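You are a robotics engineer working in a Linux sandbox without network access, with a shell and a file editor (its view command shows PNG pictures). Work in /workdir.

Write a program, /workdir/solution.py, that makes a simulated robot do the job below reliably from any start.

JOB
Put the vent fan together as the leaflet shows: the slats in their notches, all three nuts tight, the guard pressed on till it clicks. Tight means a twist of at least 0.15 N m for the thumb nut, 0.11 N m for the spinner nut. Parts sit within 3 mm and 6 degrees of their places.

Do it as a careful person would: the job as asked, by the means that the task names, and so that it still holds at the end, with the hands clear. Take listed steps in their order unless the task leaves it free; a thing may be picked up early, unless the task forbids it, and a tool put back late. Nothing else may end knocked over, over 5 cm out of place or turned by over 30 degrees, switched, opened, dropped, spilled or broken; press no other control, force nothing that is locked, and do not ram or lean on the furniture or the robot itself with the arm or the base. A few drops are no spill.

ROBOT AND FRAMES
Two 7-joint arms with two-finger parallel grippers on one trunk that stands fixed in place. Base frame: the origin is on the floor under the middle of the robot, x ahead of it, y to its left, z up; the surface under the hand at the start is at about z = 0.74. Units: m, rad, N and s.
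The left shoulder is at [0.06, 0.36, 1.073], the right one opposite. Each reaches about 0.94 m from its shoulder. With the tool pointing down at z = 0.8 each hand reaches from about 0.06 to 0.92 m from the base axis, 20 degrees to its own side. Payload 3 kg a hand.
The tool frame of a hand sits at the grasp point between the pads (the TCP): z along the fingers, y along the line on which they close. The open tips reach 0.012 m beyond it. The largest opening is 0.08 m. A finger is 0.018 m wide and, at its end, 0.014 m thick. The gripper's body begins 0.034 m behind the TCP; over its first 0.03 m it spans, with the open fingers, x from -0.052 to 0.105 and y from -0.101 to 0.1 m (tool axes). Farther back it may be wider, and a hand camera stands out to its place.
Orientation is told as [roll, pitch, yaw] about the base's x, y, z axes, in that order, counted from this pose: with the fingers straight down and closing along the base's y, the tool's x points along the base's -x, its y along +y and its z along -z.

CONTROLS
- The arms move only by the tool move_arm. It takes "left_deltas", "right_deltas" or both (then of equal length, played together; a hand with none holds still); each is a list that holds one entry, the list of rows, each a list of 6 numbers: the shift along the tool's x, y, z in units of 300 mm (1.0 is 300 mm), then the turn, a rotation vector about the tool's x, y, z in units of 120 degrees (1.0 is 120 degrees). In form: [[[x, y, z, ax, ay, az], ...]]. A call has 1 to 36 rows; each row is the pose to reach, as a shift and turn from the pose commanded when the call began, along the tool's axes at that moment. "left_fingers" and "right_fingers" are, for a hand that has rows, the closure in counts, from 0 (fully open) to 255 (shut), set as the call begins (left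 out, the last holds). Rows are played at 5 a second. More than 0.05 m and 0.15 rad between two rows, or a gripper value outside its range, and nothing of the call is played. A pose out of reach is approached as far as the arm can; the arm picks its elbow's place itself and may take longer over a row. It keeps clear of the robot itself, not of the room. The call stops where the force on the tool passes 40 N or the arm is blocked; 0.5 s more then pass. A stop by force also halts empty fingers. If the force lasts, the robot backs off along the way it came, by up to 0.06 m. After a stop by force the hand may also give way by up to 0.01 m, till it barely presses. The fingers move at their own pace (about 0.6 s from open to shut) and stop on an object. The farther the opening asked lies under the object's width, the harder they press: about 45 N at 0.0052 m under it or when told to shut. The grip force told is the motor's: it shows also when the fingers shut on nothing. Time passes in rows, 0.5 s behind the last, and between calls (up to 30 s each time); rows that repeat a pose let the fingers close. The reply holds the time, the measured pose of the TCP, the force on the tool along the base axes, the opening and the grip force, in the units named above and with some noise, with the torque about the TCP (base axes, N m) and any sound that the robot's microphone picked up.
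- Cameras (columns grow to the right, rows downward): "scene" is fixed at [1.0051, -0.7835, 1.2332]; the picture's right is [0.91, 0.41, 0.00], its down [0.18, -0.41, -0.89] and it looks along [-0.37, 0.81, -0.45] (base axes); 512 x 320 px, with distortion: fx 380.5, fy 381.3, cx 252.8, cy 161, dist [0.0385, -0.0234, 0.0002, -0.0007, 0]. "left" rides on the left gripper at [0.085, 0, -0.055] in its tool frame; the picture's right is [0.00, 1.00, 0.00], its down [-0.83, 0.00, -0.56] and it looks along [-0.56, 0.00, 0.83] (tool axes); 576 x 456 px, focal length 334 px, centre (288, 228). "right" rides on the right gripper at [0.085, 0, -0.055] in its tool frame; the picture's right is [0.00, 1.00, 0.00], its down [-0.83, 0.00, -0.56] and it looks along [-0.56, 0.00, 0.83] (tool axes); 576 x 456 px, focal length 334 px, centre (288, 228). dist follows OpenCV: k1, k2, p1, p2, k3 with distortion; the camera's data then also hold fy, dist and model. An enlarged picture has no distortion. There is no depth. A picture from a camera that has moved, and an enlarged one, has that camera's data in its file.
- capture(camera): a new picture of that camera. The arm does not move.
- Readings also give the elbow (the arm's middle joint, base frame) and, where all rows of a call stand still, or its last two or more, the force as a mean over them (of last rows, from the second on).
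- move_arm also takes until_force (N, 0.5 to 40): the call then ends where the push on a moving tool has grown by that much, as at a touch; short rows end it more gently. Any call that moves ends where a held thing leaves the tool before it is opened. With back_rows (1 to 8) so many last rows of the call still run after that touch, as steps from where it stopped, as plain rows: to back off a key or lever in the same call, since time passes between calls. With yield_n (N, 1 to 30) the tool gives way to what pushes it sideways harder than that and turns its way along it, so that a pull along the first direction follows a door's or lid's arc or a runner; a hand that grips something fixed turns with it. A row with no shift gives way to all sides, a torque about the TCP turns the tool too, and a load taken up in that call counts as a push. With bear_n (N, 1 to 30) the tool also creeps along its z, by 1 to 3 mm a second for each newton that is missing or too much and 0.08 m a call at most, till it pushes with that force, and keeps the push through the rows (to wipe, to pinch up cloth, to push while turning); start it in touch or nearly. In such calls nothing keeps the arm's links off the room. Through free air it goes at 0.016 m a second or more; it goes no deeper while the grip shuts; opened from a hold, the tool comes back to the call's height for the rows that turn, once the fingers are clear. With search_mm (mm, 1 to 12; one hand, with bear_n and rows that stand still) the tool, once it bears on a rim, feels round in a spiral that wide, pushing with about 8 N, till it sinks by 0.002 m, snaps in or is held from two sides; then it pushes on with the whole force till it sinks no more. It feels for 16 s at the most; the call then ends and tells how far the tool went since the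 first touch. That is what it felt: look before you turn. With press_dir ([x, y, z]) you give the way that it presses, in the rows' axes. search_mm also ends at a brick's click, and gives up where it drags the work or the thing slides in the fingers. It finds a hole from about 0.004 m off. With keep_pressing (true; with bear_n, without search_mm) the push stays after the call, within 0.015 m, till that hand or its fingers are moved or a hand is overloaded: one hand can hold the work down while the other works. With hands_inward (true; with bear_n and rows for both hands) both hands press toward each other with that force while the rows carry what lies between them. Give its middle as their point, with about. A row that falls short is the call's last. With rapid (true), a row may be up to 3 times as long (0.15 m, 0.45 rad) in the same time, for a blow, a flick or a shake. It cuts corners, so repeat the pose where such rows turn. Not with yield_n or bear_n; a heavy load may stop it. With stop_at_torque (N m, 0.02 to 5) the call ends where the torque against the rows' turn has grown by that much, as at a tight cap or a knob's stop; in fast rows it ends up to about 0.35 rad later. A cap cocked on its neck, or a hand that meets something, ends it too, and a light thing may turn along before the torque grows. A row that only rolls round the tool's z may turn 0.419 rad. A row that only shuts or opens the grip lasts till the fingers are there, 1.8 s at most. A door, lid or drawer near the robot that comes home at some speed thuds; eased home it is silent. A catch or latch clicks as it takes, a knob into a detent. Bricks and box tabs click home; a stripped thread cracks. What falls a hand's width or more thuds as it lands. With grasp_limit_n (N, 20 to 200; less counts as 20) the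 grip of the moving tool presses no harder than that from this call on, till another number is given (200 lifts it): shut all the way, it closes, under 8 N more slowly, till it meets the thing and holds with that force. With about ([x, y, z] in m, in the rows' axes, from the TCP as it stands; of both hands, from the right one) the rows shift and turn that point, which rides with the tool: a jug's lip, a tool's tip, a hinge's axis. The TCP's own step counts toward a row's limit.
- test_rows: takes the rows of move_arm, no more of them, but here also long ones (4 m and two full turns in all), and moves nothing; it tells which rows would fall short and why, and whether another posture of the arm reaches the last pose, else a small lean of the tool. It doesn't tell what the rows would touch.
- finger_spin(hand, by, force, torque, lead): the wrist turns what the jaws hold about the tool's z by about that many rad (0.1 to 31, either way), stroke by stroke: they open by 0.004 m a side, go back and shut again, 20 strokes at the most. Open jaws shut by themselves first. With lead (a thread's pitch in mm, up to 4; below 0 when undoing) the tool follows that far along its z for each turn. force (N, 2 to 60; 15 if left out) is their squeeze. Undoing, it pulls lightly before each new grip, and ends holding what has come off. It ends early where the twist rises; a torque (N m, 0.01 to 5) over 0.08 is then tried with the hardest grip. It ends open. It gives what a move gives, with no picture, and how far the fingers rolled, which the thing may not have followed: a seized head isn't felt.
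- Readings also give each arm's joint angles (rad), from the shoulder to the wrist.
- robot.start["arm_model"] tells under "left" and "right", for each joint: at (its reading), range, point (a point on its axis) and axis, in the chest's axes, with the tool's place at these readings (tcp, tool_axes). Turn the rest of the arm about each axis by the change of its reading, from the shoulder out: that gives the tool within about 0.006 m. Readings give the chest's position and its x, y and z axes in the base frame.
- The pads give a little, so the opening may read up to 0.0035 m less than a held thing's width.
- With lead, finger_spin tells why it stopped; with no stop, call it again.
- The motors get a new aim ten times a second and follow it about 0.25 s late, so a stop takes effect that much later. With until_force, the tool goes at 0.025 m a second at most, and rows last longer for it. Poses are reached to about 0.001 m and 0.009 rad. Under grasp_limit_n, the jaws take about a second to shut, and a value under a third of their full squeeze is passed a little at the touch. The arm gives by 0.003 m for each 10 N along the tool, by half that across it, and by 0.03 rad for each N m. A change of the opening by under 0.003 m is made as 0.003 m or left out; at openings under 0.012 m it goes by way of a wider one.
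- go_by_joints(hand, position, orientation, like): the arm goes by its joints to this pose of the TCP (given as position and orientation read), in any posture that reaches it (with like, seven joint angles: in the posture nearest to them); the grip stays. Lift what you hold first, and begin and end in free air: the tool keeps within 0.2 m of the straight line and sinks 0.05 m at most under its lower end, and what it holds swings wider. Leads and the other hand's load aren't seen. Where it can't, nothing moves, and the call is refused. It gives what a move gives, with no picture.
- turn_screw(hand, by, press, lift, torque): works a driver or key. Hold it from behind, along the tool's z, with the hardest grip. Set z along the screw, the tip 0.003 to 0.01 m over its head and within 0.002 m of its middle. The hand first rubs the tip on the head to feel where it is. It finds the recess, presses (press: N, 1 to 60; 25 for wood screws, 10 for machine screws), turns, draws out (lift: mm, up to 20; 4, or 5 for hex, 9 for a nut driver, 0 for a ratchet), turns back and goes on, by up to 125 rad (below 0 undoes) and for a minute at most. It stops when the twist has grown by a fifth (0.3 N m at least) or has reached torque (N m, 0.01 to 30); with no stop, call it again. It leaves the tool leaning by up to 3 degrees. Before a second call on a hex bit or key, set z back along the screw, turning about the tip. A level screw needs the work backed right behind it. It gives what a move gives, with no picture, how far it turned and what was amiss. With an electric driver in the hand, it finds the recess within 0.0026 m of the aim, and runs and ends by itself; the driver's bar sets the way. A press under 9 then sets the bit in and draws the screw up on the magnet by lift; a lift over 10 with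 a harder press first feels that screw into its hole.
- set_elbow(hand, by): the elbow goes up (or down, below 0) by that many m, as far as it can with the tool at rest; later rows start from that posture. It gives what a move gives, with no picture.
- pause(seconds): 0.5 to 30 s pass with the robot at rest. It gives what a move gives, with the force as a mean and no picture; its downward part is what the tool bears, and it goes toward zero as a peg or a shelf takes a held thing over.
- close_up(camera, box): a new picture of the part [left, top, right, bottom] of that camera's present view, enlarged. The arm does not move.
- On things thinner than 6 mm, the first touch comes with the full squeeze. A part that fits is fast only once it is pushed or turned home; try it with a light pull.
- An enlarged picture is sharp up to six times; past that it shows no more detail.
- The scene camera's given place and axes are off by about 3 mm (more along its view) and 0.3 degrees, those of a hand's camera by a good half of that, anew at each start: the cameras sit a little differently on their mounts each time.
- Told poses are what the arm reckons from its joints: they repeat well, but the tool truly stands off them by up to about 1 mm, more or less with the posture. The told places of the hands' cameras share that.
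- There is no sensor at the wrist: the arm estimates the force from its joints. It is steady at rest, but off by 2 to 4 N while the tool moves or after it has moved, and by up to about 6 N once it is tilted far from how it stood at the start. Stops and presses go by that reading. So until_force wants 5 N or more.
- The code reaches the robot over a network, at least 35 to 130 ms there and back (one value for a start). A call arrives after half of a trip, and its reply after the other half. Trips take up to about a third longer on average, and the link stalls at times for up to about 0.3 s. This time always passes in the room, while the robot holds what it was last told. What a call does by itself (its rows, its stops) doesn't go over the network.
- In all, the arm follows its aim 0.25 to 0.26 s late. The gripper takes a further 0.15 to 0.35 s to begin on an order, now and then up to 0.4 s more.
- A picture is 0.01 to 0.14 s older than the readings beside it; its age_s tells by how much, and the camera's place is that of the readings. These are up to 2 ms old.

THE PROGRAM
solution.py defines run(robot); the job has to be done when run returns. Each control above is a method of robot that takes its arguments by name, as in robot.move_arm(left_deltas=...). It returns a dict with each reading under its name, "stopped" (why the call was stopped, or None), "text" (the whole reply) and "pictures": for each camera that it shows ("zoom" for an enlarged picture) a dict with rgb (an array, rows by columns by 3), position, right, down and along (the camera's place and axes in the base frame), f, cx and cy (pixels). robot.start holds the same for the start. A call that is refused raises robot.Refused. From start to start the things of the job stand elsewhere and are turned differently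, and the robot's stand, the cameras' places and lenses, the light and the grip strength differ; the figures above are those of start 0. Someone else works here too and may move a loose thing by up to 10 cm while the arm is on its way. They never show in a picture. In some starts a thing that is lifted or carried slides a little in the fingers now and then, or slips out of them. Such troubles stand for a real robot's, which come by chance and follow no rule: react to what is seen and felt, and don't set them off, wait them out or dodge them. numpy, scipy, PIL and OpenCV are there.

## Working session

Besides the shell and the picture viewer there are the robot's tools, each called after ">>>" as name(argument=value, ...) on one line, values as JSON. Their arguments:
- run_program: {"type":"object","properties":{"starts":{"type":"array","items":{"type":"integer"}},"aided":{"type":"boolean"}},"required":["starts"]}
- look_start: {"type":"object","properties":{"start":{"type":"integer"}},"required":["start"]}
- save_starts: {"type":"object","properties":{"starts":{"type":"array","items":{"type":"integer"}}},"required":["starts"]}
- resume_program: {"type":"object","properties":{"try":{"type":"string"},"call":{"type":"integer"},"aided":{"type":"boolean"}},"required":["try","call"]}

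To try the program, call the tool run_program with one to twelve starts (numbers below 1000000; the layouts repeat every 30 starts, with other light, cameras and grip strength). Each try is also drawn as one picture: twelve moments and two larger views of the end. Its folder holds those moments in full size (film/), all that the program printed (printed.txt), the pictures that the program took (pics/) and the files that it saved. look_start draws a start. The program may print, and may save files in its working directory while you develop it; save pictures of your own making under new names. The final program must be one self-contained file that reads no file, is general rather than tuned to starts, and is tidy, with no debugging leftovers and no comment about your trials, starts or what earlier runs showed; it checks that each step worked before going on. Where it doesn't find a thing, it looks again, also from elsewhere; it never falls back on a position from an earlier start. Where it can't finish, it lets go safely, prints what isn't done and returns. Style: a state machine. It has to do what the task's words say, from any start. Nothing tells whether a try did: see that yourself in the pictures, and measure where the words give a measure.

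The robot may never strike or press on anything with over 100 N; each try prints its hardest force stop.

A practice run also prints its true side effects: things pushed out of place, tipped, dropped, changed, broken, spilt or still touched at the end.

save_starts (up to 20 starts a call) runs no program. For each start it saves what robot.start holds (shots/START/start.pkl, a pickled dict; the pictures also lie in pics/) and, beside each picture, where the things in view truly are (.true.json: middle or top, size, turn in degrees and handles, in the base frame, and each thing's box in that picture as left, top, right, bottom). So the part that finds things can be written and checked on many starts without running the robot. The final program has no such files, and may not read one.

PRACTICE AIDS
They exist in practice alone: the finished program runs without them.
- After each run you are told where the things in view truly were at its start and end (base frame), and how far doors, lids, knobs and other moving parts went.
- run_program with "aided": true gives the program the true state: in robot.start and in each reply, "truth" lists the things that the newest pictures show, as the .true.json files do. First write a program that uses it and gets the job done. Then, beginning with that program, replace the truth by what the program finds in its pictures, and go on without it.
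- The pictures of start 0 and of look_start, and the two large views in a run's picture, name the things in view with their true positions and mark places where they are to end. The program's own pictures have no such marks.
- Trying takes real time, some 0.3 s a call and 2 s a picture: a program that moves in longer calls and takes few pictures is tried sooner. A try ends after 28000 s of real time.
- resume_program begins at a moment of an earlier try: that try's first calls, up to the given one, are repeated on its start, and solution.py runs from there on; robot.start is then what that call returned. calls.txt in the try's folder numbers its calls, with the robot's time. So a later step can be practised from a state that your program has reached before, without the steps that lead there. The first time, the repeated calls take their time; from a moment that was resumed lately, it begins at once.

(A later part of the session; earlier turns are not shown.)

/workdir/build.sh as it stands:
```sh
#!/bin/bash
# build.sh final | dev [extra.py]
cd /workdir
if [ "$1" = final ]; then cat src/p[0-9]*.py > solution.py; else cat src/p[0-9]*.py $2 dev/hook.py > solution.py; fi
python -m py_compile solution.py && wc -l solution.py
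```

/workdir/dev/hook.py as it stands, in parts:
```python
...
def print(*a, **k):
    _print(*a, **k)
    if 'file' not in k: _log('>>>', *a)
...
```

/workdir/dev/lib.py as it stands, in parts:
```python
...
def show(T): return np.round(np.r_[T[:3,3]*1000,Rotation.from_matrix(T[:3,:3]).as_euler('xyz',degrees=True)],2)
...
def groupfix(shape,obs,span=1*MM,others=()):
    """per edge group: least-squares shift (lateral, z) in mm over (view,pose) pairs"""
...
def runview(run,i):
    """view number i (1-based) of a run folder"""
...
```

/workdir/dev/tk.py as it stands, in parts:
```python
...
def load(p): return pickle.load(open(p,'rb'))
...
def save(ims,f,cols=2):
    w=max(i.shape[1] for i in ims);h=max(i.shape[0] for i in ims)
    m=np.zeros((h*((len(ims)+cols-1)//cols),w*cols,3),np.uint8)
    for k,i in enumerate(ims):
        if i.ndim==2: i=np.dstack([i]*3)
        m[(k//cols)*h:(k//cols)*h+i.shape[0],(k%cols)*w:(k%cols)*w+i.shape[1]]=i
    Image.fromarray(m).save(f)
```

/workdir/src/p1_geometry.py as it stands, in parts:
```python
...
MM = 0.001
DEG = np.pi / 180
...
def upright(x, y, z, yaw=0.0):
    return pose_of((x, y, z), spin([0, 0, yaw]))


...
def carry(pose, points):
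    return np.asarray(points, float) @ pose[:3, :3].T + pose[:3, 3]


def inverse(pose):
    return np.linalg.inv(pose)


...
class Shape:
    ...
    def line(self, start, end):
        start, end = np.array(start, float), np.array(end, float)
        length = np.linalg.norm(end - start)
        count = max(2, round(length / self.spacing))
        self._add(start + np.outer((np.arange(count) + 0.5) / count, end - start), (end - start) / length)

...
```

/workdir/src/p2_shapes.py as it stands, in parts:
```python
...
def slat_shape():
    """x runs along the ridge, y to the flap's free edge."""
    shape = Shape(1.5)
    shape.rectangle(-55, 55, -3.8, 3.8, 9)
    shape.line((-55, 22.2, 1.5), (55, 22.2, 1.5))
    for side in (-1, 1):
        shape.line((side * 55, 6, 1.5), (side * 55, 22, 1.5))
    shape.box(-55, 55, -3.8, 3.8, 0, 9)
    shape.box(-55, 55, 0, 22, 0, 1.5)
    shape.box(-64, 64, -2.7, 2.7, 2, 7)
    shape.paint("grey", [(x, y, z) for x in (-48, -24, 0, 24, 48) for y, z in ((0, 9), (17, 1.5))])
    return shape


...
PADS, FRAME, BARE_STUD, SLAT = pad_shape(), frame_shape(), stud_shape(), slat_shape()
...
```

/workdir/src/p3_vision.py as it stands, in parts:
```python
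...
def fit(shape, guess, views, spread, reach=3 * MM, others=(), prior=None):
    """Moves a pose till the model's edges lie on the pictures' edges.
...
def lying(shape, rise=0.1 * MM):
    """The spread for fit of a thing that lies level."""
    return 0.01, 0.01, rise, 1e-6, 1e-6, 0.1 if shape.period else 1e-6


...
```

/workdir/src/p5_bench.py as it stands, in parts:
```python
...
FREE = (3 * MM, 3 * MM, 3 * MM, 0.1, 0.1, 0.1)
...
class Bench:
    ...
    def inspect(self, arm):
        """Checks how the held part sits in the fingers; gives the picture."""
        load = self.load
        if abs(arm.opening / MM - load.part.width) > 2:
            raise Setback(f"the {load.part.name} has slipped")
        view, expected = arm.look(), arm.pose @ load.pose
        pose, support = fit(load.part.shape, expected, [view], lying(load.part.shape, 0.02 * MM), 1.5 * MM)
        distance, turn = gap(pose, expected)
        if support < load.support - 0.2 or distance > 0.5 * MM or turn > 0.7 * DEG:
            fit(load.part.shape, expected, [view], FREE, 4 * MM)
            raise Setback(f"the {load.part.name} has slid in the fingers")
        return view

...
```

```bash
cd /workdir && ls runs | tail -12 && sed -n '1,200p' runs/020_start0/log.txt | cut -c1-260 | grep -v TRUTH | tail -60
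```

```text
019_start3
019_start4
019_start6
019_start7
019_start8
019_start9
020_start0
020_start1
020_start13
020_start2
020_start3
020_start4
   find SLAT v=14 [706.7 331.5 744.0 0.0 0.0 1.8 q=1.00] [710.1 221.3 744.0 0.0 0.0 1.9 q=1.00] [712.0 166.2 744.0 0.0 0.0 2.0 q=1.00] [708.3 276.3 744.0 0.0 0.0 1.9 q=1.00]
#48 move_a L t=73.1 n=8 {'left_fingers': 191} p=[711.4, 165.1, 874.3] o=[0.2, 0.0, 1.6] F=[-1.2, 1.5, -0.9] Tz=0.02 ey=0.32 op=19.7 g=0.1 
#49 PIC 15 {'camera': 'left'}
   fit SLAT v=[15] 711.7 165.8 744.0 0.0 -0.0 1.8 q=1.00 moved=[-0.3 -0.4  0.1]
#50 move_a L t=74.6 n=4  p=[711.7, 165.6, 775.6] o=[-0.2, 0.0, 1.9] F=[-1.3, 0.7, 0.0] Tz=0.07 ey=0.31 op=19.7 g=0.0 
#51 PIC 16 {'camera': 'left'}
   fit SLAT v=[16] 711.9 165.5 745.1 0.0 0.0 1.8 q=0.89 moved=[ 0.2 -0.3  1. ]
   fit SLAT v=[15, 16] 711.5 165.6 745.2 0.0 0.0 1.9 q=0.90 moved=[-0.1 -0.2  1.1]
#52 move_a L t=75.7 n=2  p=[711.8, 165.8, 776.0] o=[-0.2, 0.0, 1.9] F=[-1.3, 0.6, -0.1] Tz=0.05 ey=0.31 op=19.7 g=0.1 
#53 move_a L t=76.7 n=2  p=[711.8, 165.7, 776.0] o=[0.3, 0.2, 1.9] F=[-0.2, 0.6, -1.7] Tz=0.07 ey=0.31 op=19.7 g=0.0 
#54 move_a L t=78.1 n=4 {'until_force': 7} p=[710.9, 165.2, 762.5] o=[-0.2, 0.0, 1.9] F=[-0.6, 1.8, -2.4] Tz=-0.06 ey=0.31 op=19.7 g=0.0 
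#55 move_a L t=79.3 n=1 {'left_fingers': 255} p=[710.8, 165.2, 762.3] o=[-0.2, 0.0, 1.9] F=[-0.7, 1.9, -2.4] Tz=-0.06 ey=0.31 op=6.7 g=45.3 
#56 PIC 17 {'camera': 'left'}
   fit SLAT v=[17] 711.7 165.3 745.2 0.0 0.0 1.8 q=0.83 moved=[0.1 0.1 0. ]
#57 move_a L t=84.2 n=21  p=[629.1, -36.5, 810.6] o=[-0.1, 0.1, -126.9] F=[-0.6, 0.0, -1.4] Tz=-0.02 ey=0.28 op=6.7 g=44.7 
#58 move_a L t=85.3 n=3  p=[624.2, -48.0, 782.2] o=[-0.1, 0.0, -134.5] F=[-0.9, -1.4, -2.1] Tz=-0.02 ey=0.27 op=6.7 g=44.6 
#59 PIC 18 {'camera': 'left'}
   fit SLAT v=[18] 624.2 -48.3 765.1 0.1 0.0 -134.4 q=0.90 moved=[0.5 0.4 0. ]
   fit SLAT v=[18] 624.6 -47.7 766.3 -0.1 0.6 -134.3 q=0.97 moved=[0.9 1.  1.2]
>>> slats: the slat has slid in the fingers
#60 move_a L t=90.5 n=21  p=[711.5, 164.8, 812.1] o=[0.0, -0.2, 1.9] F=[-1.4, -1.7, -1.4] Tz=-0.05 ey=0.31 op=6.7 g=44.8 
#61 move_a L t=91.6 n=3  p=[710.8, 165.0, 777.4] o=[-0.2, 0.3, 1.8] F=[-1.8, 1.0, -0.2] Tz=0.07 ey=0.31 op=6.7 g=44.9 
#62 move_a L t=93.2 n=5 {'until_force': 7} p=[711.0, 165.1, 762.2] o=[-0.2, 0.2, 1.9] F=[-0.8, 0.8, 0.2] Tz=0.12 ey=0.31 op=6.7 g=45.4 
#63 move_a L t=94.2 n=2  p=[711.0, 165.2, 762.3] o=[-0.2, 0.3, 1.8] F=[-1.1, 0.9, -0.4] Tz=0.13 ey=0.31 op=6.7 g=45.4 
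#64 move_a L t=95.3 n=1 {'left_fingers': 191} p=[711.0, 165.1, 762.3] o=[-0.2, 0.3, 1.8] F=[-0.9, 0.8, -0.9] Tz=0.13 ey=0.31 op=19.7 g=0.0 
#65 move_a L t=97.5 n=8  p=[710.3, 165.5, 890.5] o=[-0.2, 0.1, 1.8] F=[-0.7, 0.8, -0.7] Tz=-0.13 ey=0.32 op=19.7 g=0.1 
== slats
#66 move_a L t=99.9 n=9  p=[550.9, -27.2, 979.5] o=[-0.1, -0.2, 0.1] F=[-0.6, 1.0, -1.6] Tz=-0.05 ey=0.27 op=19.7 g=0.0 
#67 PIC 19 {'camera': 'left'}
   fit FRAME v=[19] 600.9 -26.6 740.4 0.0 0.0 -44.5 q=1.00 moved=[-0.1 -0.3  0.1]
   fit FRAME v=[19] 600.9 -26.6 740.4 -0.0 0.0 -44.5 q=1.00 moved=[-0. -0.  0.]
   fit SLAT v=[19] 624.2 -49.0 747.1 4.4 -1.5 -135.2 q=0.52 moved=[0.4 0.  0.7]
   fit SLAT v=[19] 603.9 -28.9 746.7 -1.5 -0.4 -134.1 q=0.30 moved=[0.1 0.6 0.3]
   fit SLAT v=[19] 583.2 -8.9 747.0 0.3 -0.3 -133.8 q=0.25 moved=[-0.7  0.9  0.6]
   fit SLAT v=[19] 564.5 9.8 746.8 1.0 -0.4 -134.8 q=0.39 moved=[ 0.7 -0.   0.4]
#68 move_a L t=102.7 n=10  p=[589.2, 259.6, 1031.0] o=[0.1, 0.0, 0.1] F=[0.7, 0.0, -2.2] Tz=0.01 ey=0.34 op=19.7 g=0.1 
#69 PIC 20 {'camera': 'left'}
   find SLAT v=20 [708.5 276.2 744.0 0.0 0.0 1.7 q=1.00] [710.0 221.2 744.0 0.0 0.0 1.9 q=1.00] [706.7 331.4 744.0 0.0 0.0 1.8 q=1.00] [711.9 165.7 744.0 -0.0 0.0 2.0 q=1.00]
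#70 move_a L t=105.6 n=8 {'left_fingers': 191} p=[711.8, 164.4, 874.5] o=[0.0, 0.0, 2.1] F=[-1.4, 1.5, -0.9] Tz=0.12 ey=0.31 op=19.7 g=0.0 
#71 PIC 21 {'camera': 'left'}
   fit SLAT v=[21] 711.4 165.3 744.1 0.0 -0.0 2.0 q=1.00 moved=[-0.5 -0.4  0.1]
#72 move_a L t=107.1 n=4  p=[711.4, 165.0, 775.4] o=[0.0, 0.1, 1.6] F=[0.2, -1.2, -0.4] Tz=0.01 ey=0.30 op=19.7 g=0.0 
#73 PIC 22 {'camera': 'left'}
   fit SLAT v=[22] 711.7 165.1 745.2 0.0 0.0 1.9 q=0.90 moved=[ 0.3 -0.2  1.2]
   fit SLAT v=[21, 22] 711.2 165.2 745.4 0.0 0.0 2.0 q=0.91 moved=[-0.2 -0.1  1.3]
#74 move_a L t=108.2 n=2  p=[711.4, 165.2, 776.4] o=[0.0, 0.0, 2.1] F=[0.3, 0.5, -1.5] Tz=-0.05 ey=0.30 op=19.7 g=0.0 
#75 move_a L t=109.6 n=4 {'until_force': 7} p=[711.1, 165.2, 761.5] o=[0.0, 0.1, 2.1] F=[0.0, 1.0, -2.2] Tz=0.1 ey=0.30 op=19.7 g=0.1 
#76 move_a L t=110.8 n=1 {'left_fingers': 255} p=[711.1, 165.2, 761.5] o=[0.0, 0.0, 2.1] F=[0.0, 0.9, -2.1] Tz=0.09 ey=0.30 op=6.7 g=44.7 
#77 PIC 23 {'camera': 'left'}
   fit SLAT v=[23] 711.4 165.2 745.4 0.0 0.0 2.3 q=0.95 moved=[ 0.2  0.  -0. ]
#78 move_a L t=115.7 n=21  p=[628.3, -37.0, 811.3] o=[0.4, -0.1, -127.3] F=[-0.4, 0.5, -0.3] Tz=0.03 ey=0.28 op=6.7 g=45.1 
#79 move_a L t=117.0 n=3  p=[623.7, -48.5, 780.0] o=[-0.1, 0.0, -135.0] F=[-1.8, -0.2, -2.1] Tz=0.08 ey=0.27 op=6.7 g=45.2 
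#80 PIC 24 {'camera': 'left'}
   fit SLAT v=[24] 624.0 -48.4 763.9 -0.1 0.0 -134.9 q=0.94 moved=[0.5 0.3 0. ]
   fit SLAT v=[24] 624.2 -47.9 764.8 -0.8 0.7 -134.8 q=0.97 moved=[0.8 0.8 0.9]
>>> slats: the slat has slid in the fingers
#81 move_a L t=121.9 n=21  p=[710.5, 165.3, 812.6] o=[0.2, 0.0, 2.0] F=[-1.0, 0.6, -1.6] Tz=-0.19 ey=0.31 op=6.7 g=45.2 
#82 move_a L t=123.0 n=3  p=[711.5, 165.0, 776.1] o=[0.2, 0.0, 1.9] F=[-1.1, 1.3, -0.4] Tz=0.04 ey=0.30 op=6.7 g=45.6 
#83 move_a L t=124.4 n=4 {'until_force': 7} p=[711.0, 165.1, 761.6] o=[-0.3, -0.1, 2.4] F=[-2.0, 0.6, 1.8] Tz=0.05 ey=0.30 op=6.7 g=45.1 
#84 move_a L t=125.4 n=2  p=[710.7, 165.1, 761.6] o=[-0.3, -0.1, 2.4] F=[-2.4, 0.6, 0.9] Tz=0.03 ey=0.30 op=6.7 g=45.2 
```

View /workdir/start0/pics/000_scene.png

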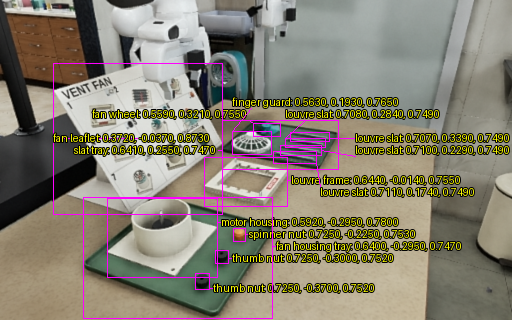

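```bash
cd /workdir && grep -n "TRUTH louvre slat" runs/020_start0/log.txt | head -30; cat > dev/s1.py <<'E'
exec(open('/workdir/dev/lib.py').read())
vs=[runview('020_start0',i) for i in (16,17,18)]
ims=[cv2.resize(v.rgb[130:400,120:460],None,fx=2,fy=2,interpolation=cv2.INTER_CUBIC) for v in vs]
tk.save(ims,'/workdir/pics/a.png',2)
E
python dev/s1.py
```

```text
2:      TRUTH louvre slat [0.711, 0.174, 0.749] -178.0 0 [0.744, 0.753]
3:      TRUTH louvre slat [0.71, 0.229, 0.749] -178.0 0 [0.744, 0.753]
4:      TRUTH louvre slat [0.708, 0.284, 0.749] -178.0 0 [0.744, 0.753]
5:      TRUTH louvre slat [0.707, 0.339, 0.749] -178.0 0 [0.744, 0.753]
100:      TRUTH louvre slat [0.711, 0.175, 0.749] -178.0 0 [0.744, 0.754]
104:      TRUTH louvre slat [0.635, -0.043, 0.798] 53.0 0 [0.793, 0.803]
106:      TRUTH louvre slat [0.63, -0.056, 0.768] 46.0 0 [0.763, 0.773]
112:      TRUTH louvre slat [0.713, 0.174, 0.799] -178.0 0 [0.794, 0.804]
114:      TRUTH louvre slat [0.71, 0.175, 0.763] -178.0 0 [0.758, 0.769]
116:      TRUTH louvre slat [0.712, 0.174, 0.749] -178.0 0 [0.744, 0.754]
118:      TRUTH louvre slat [0.711, 0.174, 0.749] -178.0 0 [0.744, 0.754]
147:      TRUTH louvre slat [0.636, -0.043, 0.797] 53.0 0 [0.792, 0.802]
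149:      TRUTH louvre slat [0.63, -0.056, 0.769] 45.0 0 [0.764, 0.774]
155:      TRUTH louvre slat [0.712, 0.174, 0.799] -178.0 1 [0.794, 0.804]
157:      TRUTH louvre slat [0.711, 0.174, 0.764] -178.0 0 [0.759, 0.769]
187:      TRUTH louvre slat [0.635, -0.044, 0.799] 53.0 0 [0.794, 0.804]
189:      TRUTH louvre slat [0.629, -0.056, 0.767] 45.0 0 [0.763, 0.772]
191:      TRUTH louvre slat [0.63, -0.056, 0.768] 45.0 0 [0.763, 0.773]
196:      TRUTH louvre slat [0.711, 0.174, 0.8] -178.0 0 [0.795, 0.805]
198:      TRUTH louvre slat [0.712, 0.174, 0.763] -178.0 0 [0.759, 0.768]
228:      TRUTH louvre slat [0.711, 0.174, 0.749] -177.0 0 [0.744, 0.754]
232:      TRUTH louvre slat [0.635, -0.044, 0.8] 53.0 0 [0.795, 0.805]
234:      TRUTH louvre slat [0.63, -0.055, 0.768] 45.0 0 [0.763, 0.772]
236:      TRUTH louvre slat [0.63, -0.055, 0.768] 45.0 0 [0.763, 0.773]
241:      TRUTH louvre slat [0.71, 0.174, 0.799] -178.0 0 [0.794, 0.804]
243:      TRUTH louvre slat [0.711, 0.173, 0.763] -177.0 0 [0.758, 0.768]
246:      TRUTH louvre slat [0.711, 0.174, 0.75] -177.0 0 [0.745, 0.755]
248:      TRUTH louvre slat [0.711, 0.174, 0.749] -177.0 0 [0.744, 0.753]
275:      TRUTH louvre slat [0.635, -0.044, 0.799] 53.0 0 [0.794, 0.803]
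277:      TRUTH louvre slat [0.631, -0.055, 0.768] 46.0 1 [0.763, 0.773]
```

View /workdir/pics/a.png

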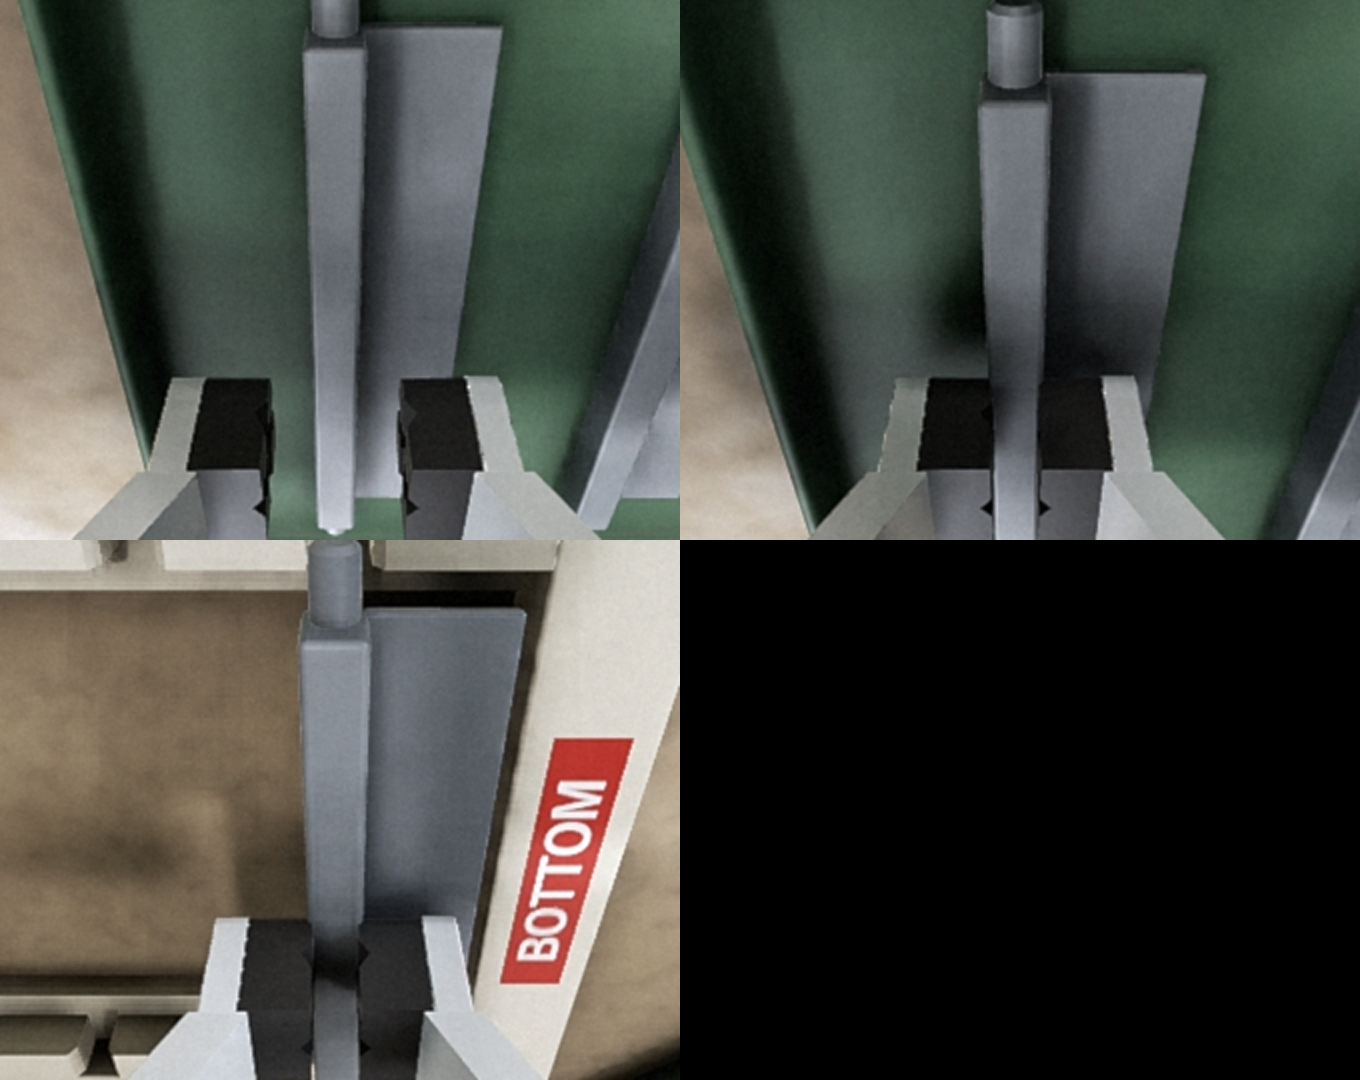

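```bash
cd /workdir && cat > dev/s2.py <<'E'
exec(open('/workdir/dev/lib.py').read())
import re
obs=[];held=[]
for s in (0,1,2,3,4,13):
    L=open(f'/workdir/runs/020_start{s}/log.txt').read()
    for m in list(re.finditer(r'fit SLAT v=\[(\d+), (\d+)\] ([-\d. ]+) q',L))[:3]:
        a,b=int(m[1]),int(m[2]); p=[float(x) for x in m[3].split()]
        far,near=runview(f'020_start{s}',a),runview(f'020_start{s}',b)
        T=upright(p[0]*MM,p[1]*MM,.744,p[5]*DEG)
        T,q=fit(SLAT,T,[far],lying(SLAT,1e-6))
        T2,q2=fit(SLAT,T,[near],lying(SLAT,1e-6))
        T3,q3=fit(SLAT,T,[near],lying(SLAT,3e-3))
        T4,q4=fit(SLAT,T,[far],lying(SLAT,3e-3))
        print(s,a,show(T),show(inverse(T)@T2)[:3],round(q2,2),show(inverse(T)@T3)[:3],round(q3,2),show(inverse(T)@T4)[:3],'camside',round(carry(inverse(T),near.camera[:3,3])[0],3))
        obs+=[(far,T),(near,T2)]
groupfix(SLAT,obs[0::2]); print(); groupfix(SLAT,obs[1::2])
pickle.dump(obs,open('/workdir/dev/slatobs.pkl','wb'))
E
python dev/s2.py
```

```text
0 9 [711.91 165.87 744.     0.     0.     1.9 ] [0.5  0.01 0.  ] 0.72 [-0.17 -0.04  1.72] 0.9 [-0.22 -0.02  0.64] camside -0.086
0 15 [711.69 165.79 744.     0.    -0.     1.84] [ 0.68 -0.26  0.  ] 0.77 [ 0.15 -0.31  1.3 ] 0.89 [-0.37 -0.04  1.23] camside -0.086
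0 21 [711.41 165.32 744.     0.    -0.     1.97] [ 0.77 -0.18  0.  ] 0.71 [ 0.17 -0.21  1.46] 0.88 [-0.32 -0.05  1.31] camside -0.086
1 9 [758.68 193.75 744.     0.    -0.    -0.16] [-0.33 -0.09  0.  ] 0.78 [-0.46 -0.11  0.38] 0.82 [-0.13 -0.01  0.4 ] camside -0.083
1 15 [758.47 193.49 744.     0.    -0.    -0.58] [-0.2   0.56  0.  ] 0.79 [-0.33  0.54  0.38] 0.86 [-0.2  -0.02  0.55] camside -0.083
1 21 [758.25 192.46 744.     0.     0.    -0.33] [-0.31  0.06  0.  ] 0.79 [-0.43  0.04  0.31] 0.86 [-0.12 -0.01  0.36] camside -0.084
2 9 [656.58 184.97 744.     0.    -0.    -4.9 ] [-0.31  0.21  0.  ] 0.79 [-0.73  0.16  1.01] 0.95 [-0.45 -0.06  1.56] camside -0.089
3 9 [663.96 201.28 744.     0.     0.    -1.56] [-0.62  0.23  0.  ] 0.83 [-0.23  0.22 -0.06] 0.83 [ 0.09  0.01 -0.35] camside -0.084
3 15 [664.3  201.56 744.     0.     0.    -1.66] [-0.09  0.12  0.  ] 0.87 [-0.19  0.1   0.19] 0.89 [ 0.09  0.01 -0.36] camside -0.084
3 21 [664.69 202.39 744.     0.     0.    -1.58] [-0.16  0.12 -0.  ] 0.85 [-0.12  0.13 -0.11] 0.84 [ 0.02  0.   -0.05] camside -0.084
4 9 [661.88 106.45 744.     0.     0.    -2.03] [-0.28 -0.41  0.  ] 0.72 [-0.66 -0.54  1.25] 0.81 [-0.21 -0.02  0.62] camside -0.087
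4 15 [663.1  105.79 744.     0.    -0.    -1.99] [-0.51  0.12  0.  ] 0.7 [-0.88  0.    0.92] 0.79 [-0.37 -0.03  1.2 ] camside -0.088
4 21 [664.4  161.03 744.     0.    -0.    -2.03] [-0.21 -0.19  0.  ] 0.67 [-0.66 -0.32  1.14] 0.73 [-0.29 -0.03  1.17] camside -0.088
13 9 [832.26 163.66 744.     0.     0.     4.11] [0.43 0.09 0.  ] 0.86 [0.27 0.08 0.36] 0.88 [-0.33 -0.03  0.77] camside -0.087
13 15 [832.93 163.78 744.     0.     0.     3.49] [0.39 0.31 0.  ] 0.93 [0.19 0.28 0.48] 0.95 [-0.12 -0.01  0.41] camside -0.086
13 21 [832.13 164.78 744.     0.     0.     3.79] [0.53 0.18 0.  ] 0.86 [0.47 0.18 0.16] 0.86 [-0.17 -0.02  0.58] camside -0.086
g0 p0=[-55.   3.   9.] out=[-1.  0.  0.] n=80 found=1.00 w=0.84 lat,z=[-0.07  0.  ] latonly=-0.07
g1 p0=[-54.2  -3.8   9. ] out=[ 0. -1.  0.] n=1168 found=1.00 w=0.88 lat,z=[ 0.12 -0.56] latonly=0.10
g2 p0=[55. -3.  9.] out=[1. 0. 0.] n=80 found=1.00 w=0.85 lat,z=[-0.03 -0.05] latonly=-0.08
g3 p0=[54.2  3.8  9. ] out=[ 0.  1. -0.] n=1168 found=1.00 w=0.93 lat,z=[-0.04  0.22] latonly=-0.04
g4 p0=[-54.2  22.2   1.5] out=[ 0. -1.  0.] n=1168 found=1.00 w=0.86 lat,z=[-0.14  0.1 ] latonly=-0.15
g5 p0=[-55.    6.7   1.5] out=[1. 0. 0.] n=176 found=1.00 w=0.91 lat,z=[ 0.01 -0.28] latonly=-0.04
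g6 p0=[55.   6.7  1.5] out=[1. 0. 0.] n=176 found=1.00 w=0.86 lat,z=[0.02 0.04] latonly=0.05

g0 p0=[-55.   3.   9.] out=[-1.  0.  0.] n=80 found=1.00 w=0.89 lat,z=[-0.17 -0.37] latonly=-0.02
g1 p0=[-54.2  -3.8   9. ] out=[ 0. -1.  0.] n=1168 found=1.00 w=0.80 lat,z=[ 0.11 -0.89] latonly=0.05
g2 p0=[55. -3.  9.] out=[1. 0. 0.] n=80 found=0.81 w=0.37 lat,z=[0.06 0.13] latonly=0.30
g3 p0=[54.2  3.8  9. ] out=[ 0.  1. -0.] n=1168 found=1.00 w=0.70 lat,z=[-0.02 -1.25] latonly=-0.07
g4 p0=[-54.2  22.2   1.5] out=[ 0. -1.  0.] n=720 found=1.00 w=0.82 lat,z=[0.15 0.98] latonly=-0.10
g5 p0=[-55.    6.7   1.5] out=[1. 0. 0.] n=176 found=1.00 w=0.94 lat,z=[-0.15  0.31] latonly=-0.04
g6 p0=[55.   6.7  1.5] out=[1. 0. 0.] n=83 found=0.94 w=0.51 lat,z=[0.07 0.17] latonly=0.35
```

```bash
cd /workdir && tail -42 runs/020_start2/log.txt | cut -c1-230 | grep -v "^  File\|^    [a-zs]"; ls runs/020_start2; grep -c . runs/020_start2/calls.txt
```

```text
   fit SLAT v=[12] 560.4 -12.1 764.9 0.0 -0.1 -135.1 q=0.91 moved=[0.7 0.3 0. ]
   fit SLAT v=[12] 560.9 -11.1 766.7 -1.7 0.6 -134.9 q=0.94 moved=[1.1 1.3 1.8]
>>> slats: the slat has slid in the fingers
#38 move_a L t=55.2 n=21  p=[640.8, 152.3, 811.9] o=[0.1, 0.0, -26.6] F=[-0.6, -1.0, -3.4] Tz=0.02 ey=0.32 op=0.0 g=23.6 ['stopped in row 17 (left hand): the held thing left the tool; the commanded pose is now the measured one']
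      TRUTH louvre slat [0.634, 0.14, 0.756] 147.0 16 [0.74, 0.772]
Traceback (most recent call last):
<run_path>.Setback: the slat has slid in the fingers

During handling of the above exception, another exception occurred:

Traceback (most recent call last):
<run_path>.Setback: the left arm was stopped: stopped in row 17 (left hand): the held thing left the tool; the commanded pose is now the measured one

calls.txt
film
film.png
log.txt
pics
printed.txt
solution.py
views.pkl
38
```

```bash
cd /workdir && grep -n "" runs/020_start2/log.txt | sed -n '/^[0-9]*:#30 /,/^[0-9]*:#38 /p' | cut -c1-230; for s in 0 1 3 4 13; do echo == $s; grep -h "op=6\.[0-9]" runs/020_start$s/log.txt | sed 's/.*g=\([0-9.]*\).*/\1/' | tr '\n' ' '; echo; done
```

```text
93:#30 PIC 10 {'camera': 'left'}
94:   fit SLAT v=[10] 655.9 185.2 744.9 0.0 -0.0 -5.0 q=0.95 moved=[-0.7  0.2  0.9]
95:   fit SLAT v=[9, 10] 656.0 185.1 745.0 0.0 -0.0 -5.0 q=0.96 moved=[-0.6  0.1  1. ]
96:#31 move_a L t=43.2 n=2  p=[656.0, 184.9, 776.0] o=[-0.2, 0.1, -5.1] F=[-0.3, 1.1, -2.1] Tz=-0.08 ey=0.32 op=20.2 g=0.0 
97:#32 move_a L t=44.6 n=4 {'until_force': 7} p=[656.2, 185.4, 762.0] o=[0.1, -0.2, -5.1] F=[0.1, 1.5, -0.8] Tz=0.04 ey=0.32 op=20.2 g=0.0 
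98:#33 move_a L t=45.7 n=1 {'left_fingers': 255} p=[656.2, 185.4, 762.0] o=[0.1, -0.2, -5.1] F=[0.0, 1.6, -0.8] Tz=0.05 ey=0.32 op=6.7 g=32.2 
99:      TRUTH louvre slat [0.657, 0.195, 0.749] 175.0 0 [0.744, 0.754]
100:#34 PIC 11 {'camera': 'left'}
101:   fit SLAT v=[11] 655.9 185.5 745.0 0.0 -0.0 -5.2 q=0.94 moved=[-0.2  0.1  0. ]
102:#35 move_a L t=50.5 n=21  p=[559.4, -14.2, 812.1] o=[0.1, -0.3, -134.9] F=[0.2, 1.5, -1.4] Tz=0.04 ey=0.30 op=6.7 g=31.8 
103:      TRUTH louvre slat [0.566, -0.021, 0.799] 45.0 0 [0.794, 0.804]
104:#36 move_a L t=51.5 n=2  p=[559.5, -12.6, 781.8] o=[0.1, -0.3, -134.9] F=[-1.9, 0.5, -0.7] Tz=0.07 ey=0.30 op=6.7 g=31.8 
105:      TRUTH louvre slat [0.566, -0.019, 0.769] 45.0 0 [0.764, 0.773]
106:#37 PIC 12 {'camera': 'left'}
107:   fit SLAT v=[12] 560.4 -12.1 764.9 0.0 -0.1 -135.1 q=0.91 moved=[0.7 0.3 0. ]
108:   fit SLAT v=[12] 560.9 -11.1 766.7 -1.7 0.6 -134.9 q=0.94 moved=[1.1 1.3 1.8]
109:>>> slats: the slat has slid in the fingers
110:#38 move_a L t=55.2 n=21  p=[640.8, 152.3, 811.9] o=[0.1, 0.0, -26.6] F=[-0.6, -1.0, -3.4] Tz=0.02 ey=0.32 op=0.0 g=23.6 ['stopped in row 17 (left hand): the held thing left the tool; the commanded pose is now the measured one
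== 0
45.5 44.9 44.6 45.0 44.7 44.9 45.4 45.3 44.7 44.6 44.8 44.9 45.4 45.4 44.7 45.1 45.2 45.2 45.6 45.1 45.2 45.1 44.6 45.7 45.2 45.3 45.2 44.7 45.0 45.4 45.0 45.0 45.2 44.9 44.7 
== 1
38.0 38.2 38.0 37.8 38.1 38.6 38.2 37.9 38.2 37.9 37.4 37.6 38.0 38.0 38.0 38.2 38.7 37.9 37.6 38.0 37.8 38.4 38.0 38.0 37.6 37.9 38.1 38.8 38.1 38.3 37.5 37.9 38.5 38.2 38.1 
== 3

== 4
33.0 33.2 33.0 32.7 33.0 33.0 32.5 33.2 33.3 32.7 33.3 33.0 33.0 33.2 33.2 33.5 33.4 33.2 33.2 32.6 33.2 32.8 33.4 32.5 33.5 32.9 32.9 32.9 32.9 33.6 33.7 33.2 33.2 33.5 32.9 33.1 33.1 32.8 32.9 32.9 33.1 33.5 32.3 32.8 32.8 32.8 33.3 33.3 33.0 33.2 
== 13
37.7 37.8 38.1 37.7 37.4 37.7 38.2 38.0 37.7 37.9 37.6 38.1 37.8 37.7 37.9 38.3 38.4 37.8 38.0 37.8 38.3 37.5 38.5 37.4 38.3 37.8 38.0 37.7 38.3 37.5 37.4 37.7 37.9 37.3 38.1 
```

```bash
cd /workdir && grep -v TRUTH runs/020_start3/log.txt | sed -n '/^#30 /,/^#40 /p' | cut -c1-200; grep ">>>" runs/020_start{1,3,4,13}/log.txt | cut -c1-150; grep -h -A2 "PIC" runs/020_start{1,3,4,13}/log.txt | grep -B1 -h "fit SLAT.*q=" | grep "fit SLAT" | awk '$6>760' | cut -c1-120
```

```text
#30 move_a L t=43.1 n=1 {'left_fingers': 255} p=[664.3, 202.0, 760.4] o=[-0.1, -0.1, -2.0] F=[-0.7, -0.2, 0.0] Tz=0.08 ey=0.31 op=7.0 g=30.9 
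#31 PIC 11 {'camera': 'left'}
   fit SLAT v=[11] 664.1 202.2 744.0 0.0 0.0 -1.9 q=0.85 moved=[0.3 0.2 0. ]
#32 move_a L t=48.1 n=21  p=[565.7, -3.3, 811.2] o=[-0.3, -0.1, -135.3] F=[0.4, -0.7, -1.3] Tz=0.06 ey=0.30 op=7.0 g=30.7 
#33 move_a L t=49.1 n=2  p=[565.9, -2.4, 779.4] o=[-0.3, -0.1, -135.7] F=[0.1, 0.1, -2.1] Tz=0.03 ey=0.29 op=7.0 g=30.6 
#34 PIC 12 {'camera': 'left'}
   fit SLAT v=[12] 566.7 -1.8 763.0 -0.2 0.0 -135.9 q=0.92 moved=[0.6 0.5 0. ]
   fit SLAT v=[12] 567.0 -1.4 764.0 -0.7 0.6 -135.8 q=0.97 moved=[0.8 0.9 1. ]
>>> slats: the slat has slid in the fingers
#35 move_a L t=54.2 n=21  p=[664.3, 202.2, 793.4] o=[-0.3, -0.3, -2.1] F=[-0.5, -0.1, -0.6] Tz=0.19 ey=0.31 op=7.0 g=30.8 
#36 move_a L t=55.2 n=2  p=[664.5, 202.2, 775.4] o=[0.0, 0.0, -2.1] F=[-0.5, -0.2, -0.4] Tz=0.25 ey=0.31 op=7.0 g=31.1 
#37 move_a L t=56.9 n=5 {'until_force': 7} p=[664.6, 201.6, 760.2] o=[0.0, -0.1, -1.6] F=[-1.4, 0.0, 0.9] Tz=0.1 ey=0.31 op=7.0 g=31.3 
#38 move_a L t=57.9 n=2  p=[664.5, 201.6, 760.3] o=[0.0, -0.1, -1.6] F=[-1.3, 0.0, -0.3] Tz=0.1 ey=0.31 op=7.0 g=30.8 
#39 move_a L t=58.9 n=1 {'left_fingers': 191} p=[664.5, 201.6, 760.2] o=[0.0, 0.0, -1.6] F=[-1.1, 0.0, -0.9] Tz=0.1 ey=0.31 op=19.9 g=0.2 
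#40 move_a L t=61.2 n=8  p=[663.6, 202.3, 890.4] o=[0.0, -0.2, -1.7] F=[-0.7, -0.2, -0.4] Tz=0.11 ey=0.32 op=19.9 g=0.0 
runs/020_start1/log.txt:>>> slats: the slat has slid in the fingers
runs/020_start1/log.txt:>>> slats: the slat has slid in the fingers
runs/020_start1/log.txt:>>> slats: the slat has slid in the fingers
runs/020_start1/log.txt:>>> slats: the slat has slid in the fingers
runs/020_start1/log.txt:>>> slats: the slat has slid in the fingers
runs/020_start1/log.txt:>>> Not done: slats and what follows.
runs/020_start3/log.txt:>>> slats: the slat has slid in the fingers
runs/020_start3/log.txt:>>> slats: the slat has slid in the fingers
runs/020_start3/log.txt:>>> slats: the slat has slid in the fingers
runs/020_start3/log.txt:>>> slats: the slat has slid in the fingers
runs/020_start3/log.txt:>>> slats: the slat has slid in the fingers
runs/020_start3/log.txt:>>> Not done: slats and what follows.
runs/020_start4/log.txt:>>> slats: the slat has slid in the fingers
runs/020_start4/log.txt:>>> slats: the slat has slid in the fingers
runs/020_start4/log.txt:>>> slats: the slat has slid in the fingers
runs/020_start4/log.txt:>>> slats: the slat has slid in the fingers
runs/020_start4/log.txt:>>> slats: the slat has slid in the fingers
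runs/020_start4/log.txt:>>> Not done: slats and what follows.
runs/020_start13/log.txt:>>> slats: the slat has slid in the fingers
runs/020_start13/log.txt:>>> slats: the slat has slid in the fingers
runs/020_start13/log.txt:>>> slats: the slat has slid in the fingers
runs/020_start13/log.txt:>>> slats: the slat has slid in the fingers
runs/020_start13/log.txt:>>> slats: the slat has slid in the fingers
runs/020_start13/log.txt:>>> Not done: slats and what follows.
   fit SLAT v=[12] 686.1 -4.4 764.1 -0.1 0.1 -134.8 q=0.89 moved=[0.5 0.5 0. ]
   fit SLAT v=[18] 686.3 -4.0 764.8 0.2 0.1 -134.5 q=0.97 moved=[0.5 0.4 0. ]
   fit SLAT v=[18] 687.3 -3.1 766.5 1.3 1.1 -134.3 q=0.96 moved=[1.4 1.3 1.8]
   fit SLAT v=[24] 685.4 -4.9 763.1 -0.2 -0.3 -134.5 q=0.92 moved=[0.5 0.4 0. ]
   fit SLAT v=[30] 685.8 -4.7 765.0 0.0 -0.1 -134.9 q=0.88 moved=[0.4 0.3 0. ]
   fit SLAT v=[30] 686.6 -4.0 766.5 0.8 0.7 -134.8 q=0.97 moved=[1.2 1.  1.5]
   fit SLAT v=[36] 686.0 -4.8 764.9 0.3 -0.2 -134.8 q=0.72 moved=[0.6 0.5 0. ]
   fit SLAT v=[36] 686.6 -3.9 766.8 -0.1 0.6 -134.6 q=0.97 moved=[1.2 1.3 2. ]
   fit SLAT v=[12] 566.7 -1.8 763.0 -0.2 0.0 -135.9 q=0.92 moved=[0.6 0.5 0. ]
   fit SLAT v=[12] 567.0 -1.4 764.0 -0.7 0.6 -135.8 q=0.97 moved=[0.8 0.9 1. ]
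   fit SLAT v=[18] 567.9 -2.2 763.5 0.4 -0.1 -135.3 q=0.95 moved=[0.5 0.4 0. ]
   fit SLAT v=[18] 568.1 -1.7 764.5 -0.5 0.4 -135.3 q=0.99 moved=[0.7 0.9 1. ]
   fit SLAT v=[24] 567.3 -1.4 763.7 0.3 -0.0 -135.9 q=0.93 moved=[0.6 0.5 0. ]
   fit SLAT v=[30] 567.2 -2.4 762.7 0.1 0.1 -135.1 q=0.94 moved=[0.6 0.5 0. ]
   fit SLAT v=[30] 567.5 -1.7 764.0 -0.7 0.7 -135.0 q=0.96 moved=[0.9 1.1 1.3]
   fit SLAT v=[36] 567.1 -1.9 763.4 0.2 0.4 -135.8 q=0.91 moved=[0.5 0.5 0. ]
   fit SLAT v=[12] 573.2 -106.7 765.8 0.2 0.1 -135.0 q=0.92 moved=[0.6 0.3 0. ]
   fit SLAT v=[12] 573.1 -107.0 765.2 1.9 -0.6 -135.1 q=0.97 moved=[ 0.5 -0.  -0.6]
   fit SLAT v=[18] 572.6 -107.4 765.3 0.1 0.5 -134.5 q=0.93 moved=[0.3 0.  0. ]
   fit SLAT v=[24] 552.8 -87.6 764.7 -0.3 -0.1 -134.4 q=0.95 moved=[0.5 0.3 0. ]
   fit SLAT v=[24] 552.6 -88.2 763.5 1.5 -1.0 -134.4 q=0.97 moved=[ 0.3 -0.4 -1.2]
   fit SLAT v=[30] 552.6 -87.8 765.6 0.2 0.1 -135.1 q=0.96 moved=[0.6 0.5 0. ]
   fit SLAT v=[30] 552.5 -88.3 764.8 1.9 -0.6 -135.1 q=0.97 moved=[ 0.5  0.  -0.8]
   fit SLAT v=[36] 551.8 -88.4 764.7 -0.3 0.2 -134.6 q=0.98 moved=[0.2 0.  0. ]
   fit SLAT v=[42] 532.4 -68.3 765.2 0.1 0.1 -134.7 q=0.87 moved=[0.6 0.5 0. ]
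   fit SLAT v=[42] 532.4 -68.7 764.8 1.4 -0.6 -134.7 q=0.97 moved=[ 0.6  0.2 -0.4]
   fit SLAT v=[48] 533.5 -67.9 764.6 -0.1 0.1 -134.4 q=0.95 moved=[0.5 0.3 0. ]
   fit SLAT v=[48] 533.3 -68.4 763.7 1.4 -0.6 -134.4 q=0.95 moved=[ 0.4 -0.2 -0.9]
   fit SLAT v=[12] 714.8 -61.0 764.6 -0.0 0.1 -135.2 q=0.96 moved=[0.7 0.4 0. ]
   fit SLAT v=[12] 714.8 -61.3 764.2 1.0 -0.2 -135.2 q=0.96 moved=[ 0.6  0.2 -0.4]
   fit SLAT v=[18] 714.5 -60.4 764.6 0.2 0.0 -134.9 q=0.95 moved=[0.7 0.4 0. ]
   fit SLAT v=[18] 714.5 -60.6 764.4 1.1 -0.2 -134.9 q=0.96 moved=[ 0.7  0.3 -0.2]
   fit SLAT v=[24] 713.9 -60.9 763.1 -0.2 -0.1 -134.8 q=0.95 moved=[0.7 0.4 0. ]
   fit SLAT v=[30] 714.0 -60.9 764.4 -0.1 -0.0 -135.2 q=0.95 moved=[0.7 0.4 0. ]
   fit SLAT v=[30] 714.0 -61.1 764.0 0.8 -0.2 -135.2 q=0.96 moved=[ 0.6  0.2 -0.5]
   fit SLAT v=[36] 713.9 -61.0 764.0 -0.2 -0.0 -135.4 q=0.97 moved=[0.6 0.4 0. ]
   fit SLAT v=[36] 714.0 -61.1 763.8 1.0 -0.3 -135.3 q=0.97 moved=[ 0.7  0.3 -0.2]
```

```bash
cd /workdir && cat > dev/s3.py <<'E'
exec(open('/workdir/dev/lib.py').read())
ims=[]
for s in (13,3):
    a,b=runview(f'020_start{s}',11),runview(f'020_start{s}',12)
    for v in (a,b): ims.append(np.vstack([cv2.resize(v.rgb[120:200,230:400],None,fx=4,fy=4,interpolation=cv2.INTER_CUBIC),cv2.resize(v.rgb[376:456,230:400],None,fx=4,fy=4,interpolation=cv2.INTER_CUBIC)]))
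tk.save(ims,'/workdir/pics/a.png',2)
E
python dev/s3.py
```

```text
(no output)
```

View /workdir/pics/a.png

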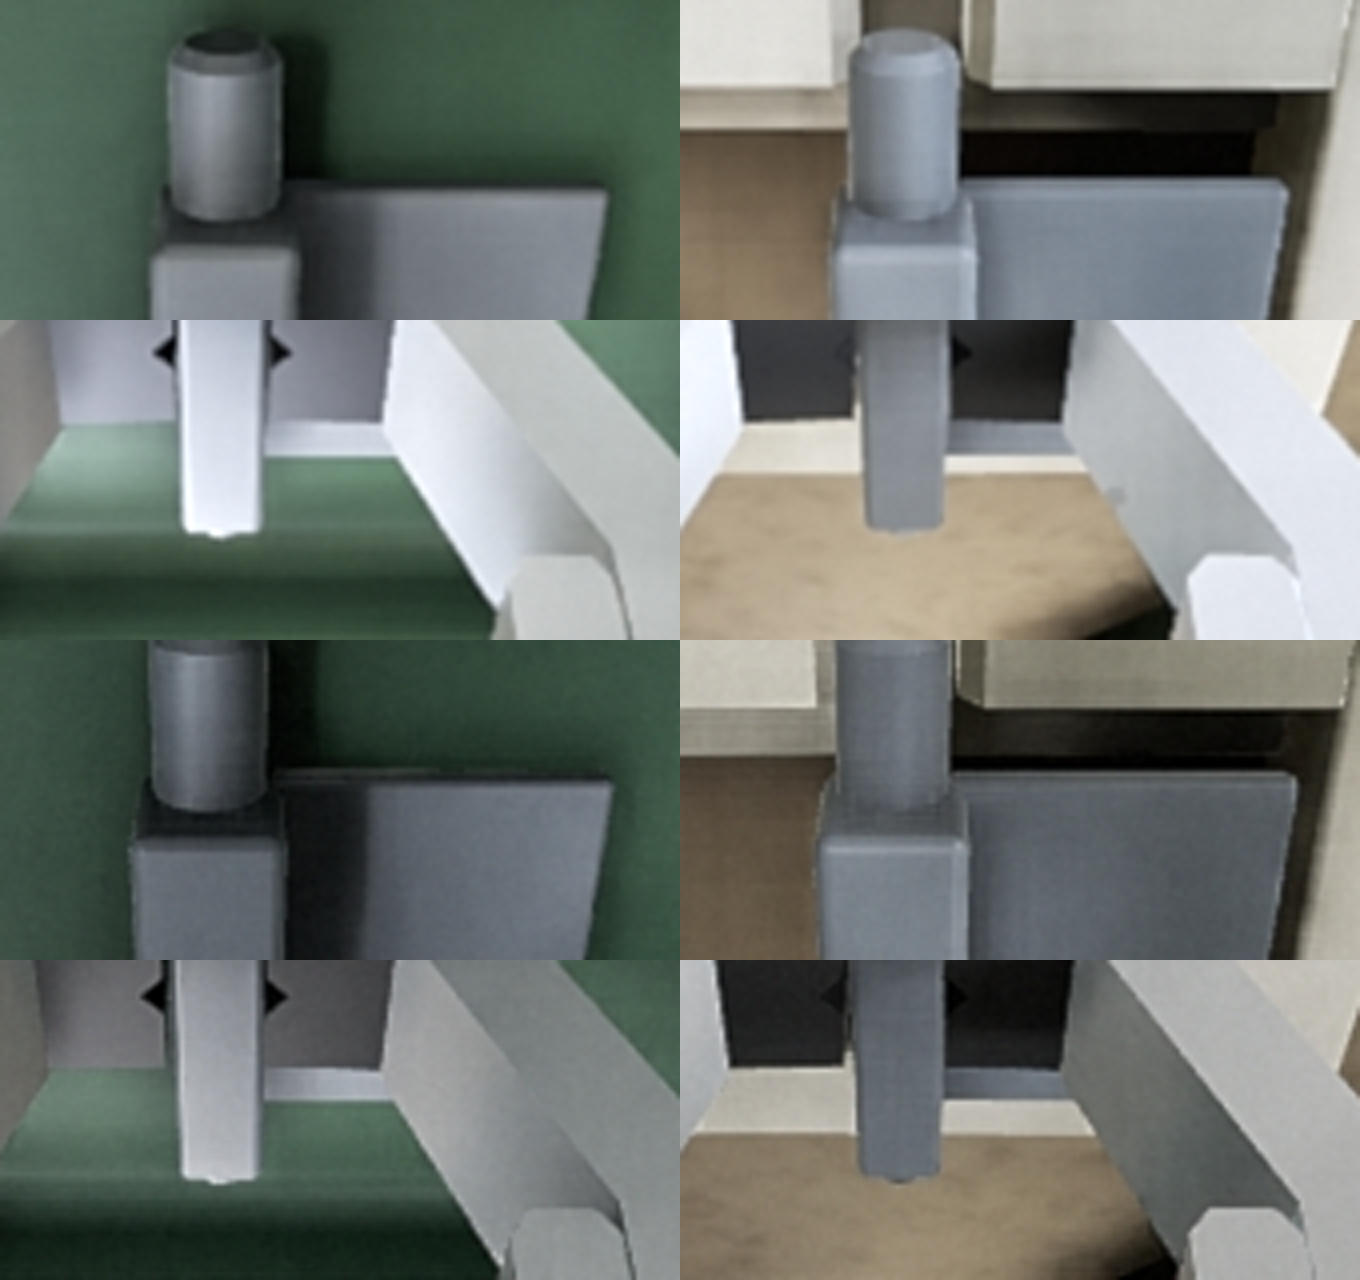

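```bash
cd /workdir && python - <<'E'
import re
p='src/p2_shapes.py'; s=open(p).read()
s=s.replace("""        shape.line((side * 55, 6, 1.5), (side * 55, 22, 1.5))
""","""        shape.line((side * 55, 6, 1.5), (side * 55, 22, 1.5))
        shape.line((side * 55, 6, 0), (side * 55, 22, 0))
""")
open(p,'w').write(s)
p='src/p5_bench.py'; s=open(p).read()
s=s.replace("""        if support < load.support - 0.2 or distance > 0.5 * MM or turn > 0.7 * DEG:
            fit(load.part.shape, expected, [view], FREE, 4 * MM)
""","""        fit(load.part.shape, expected, [view], FREE, 4 * MM)
        if support < load.support - 0.3 or distance > 1.2 * MM or turn > 1.2 * DEG:
""")
open(p,'w').write(s)
E
./build.sh dev
```

```text
1186 solution.py
```

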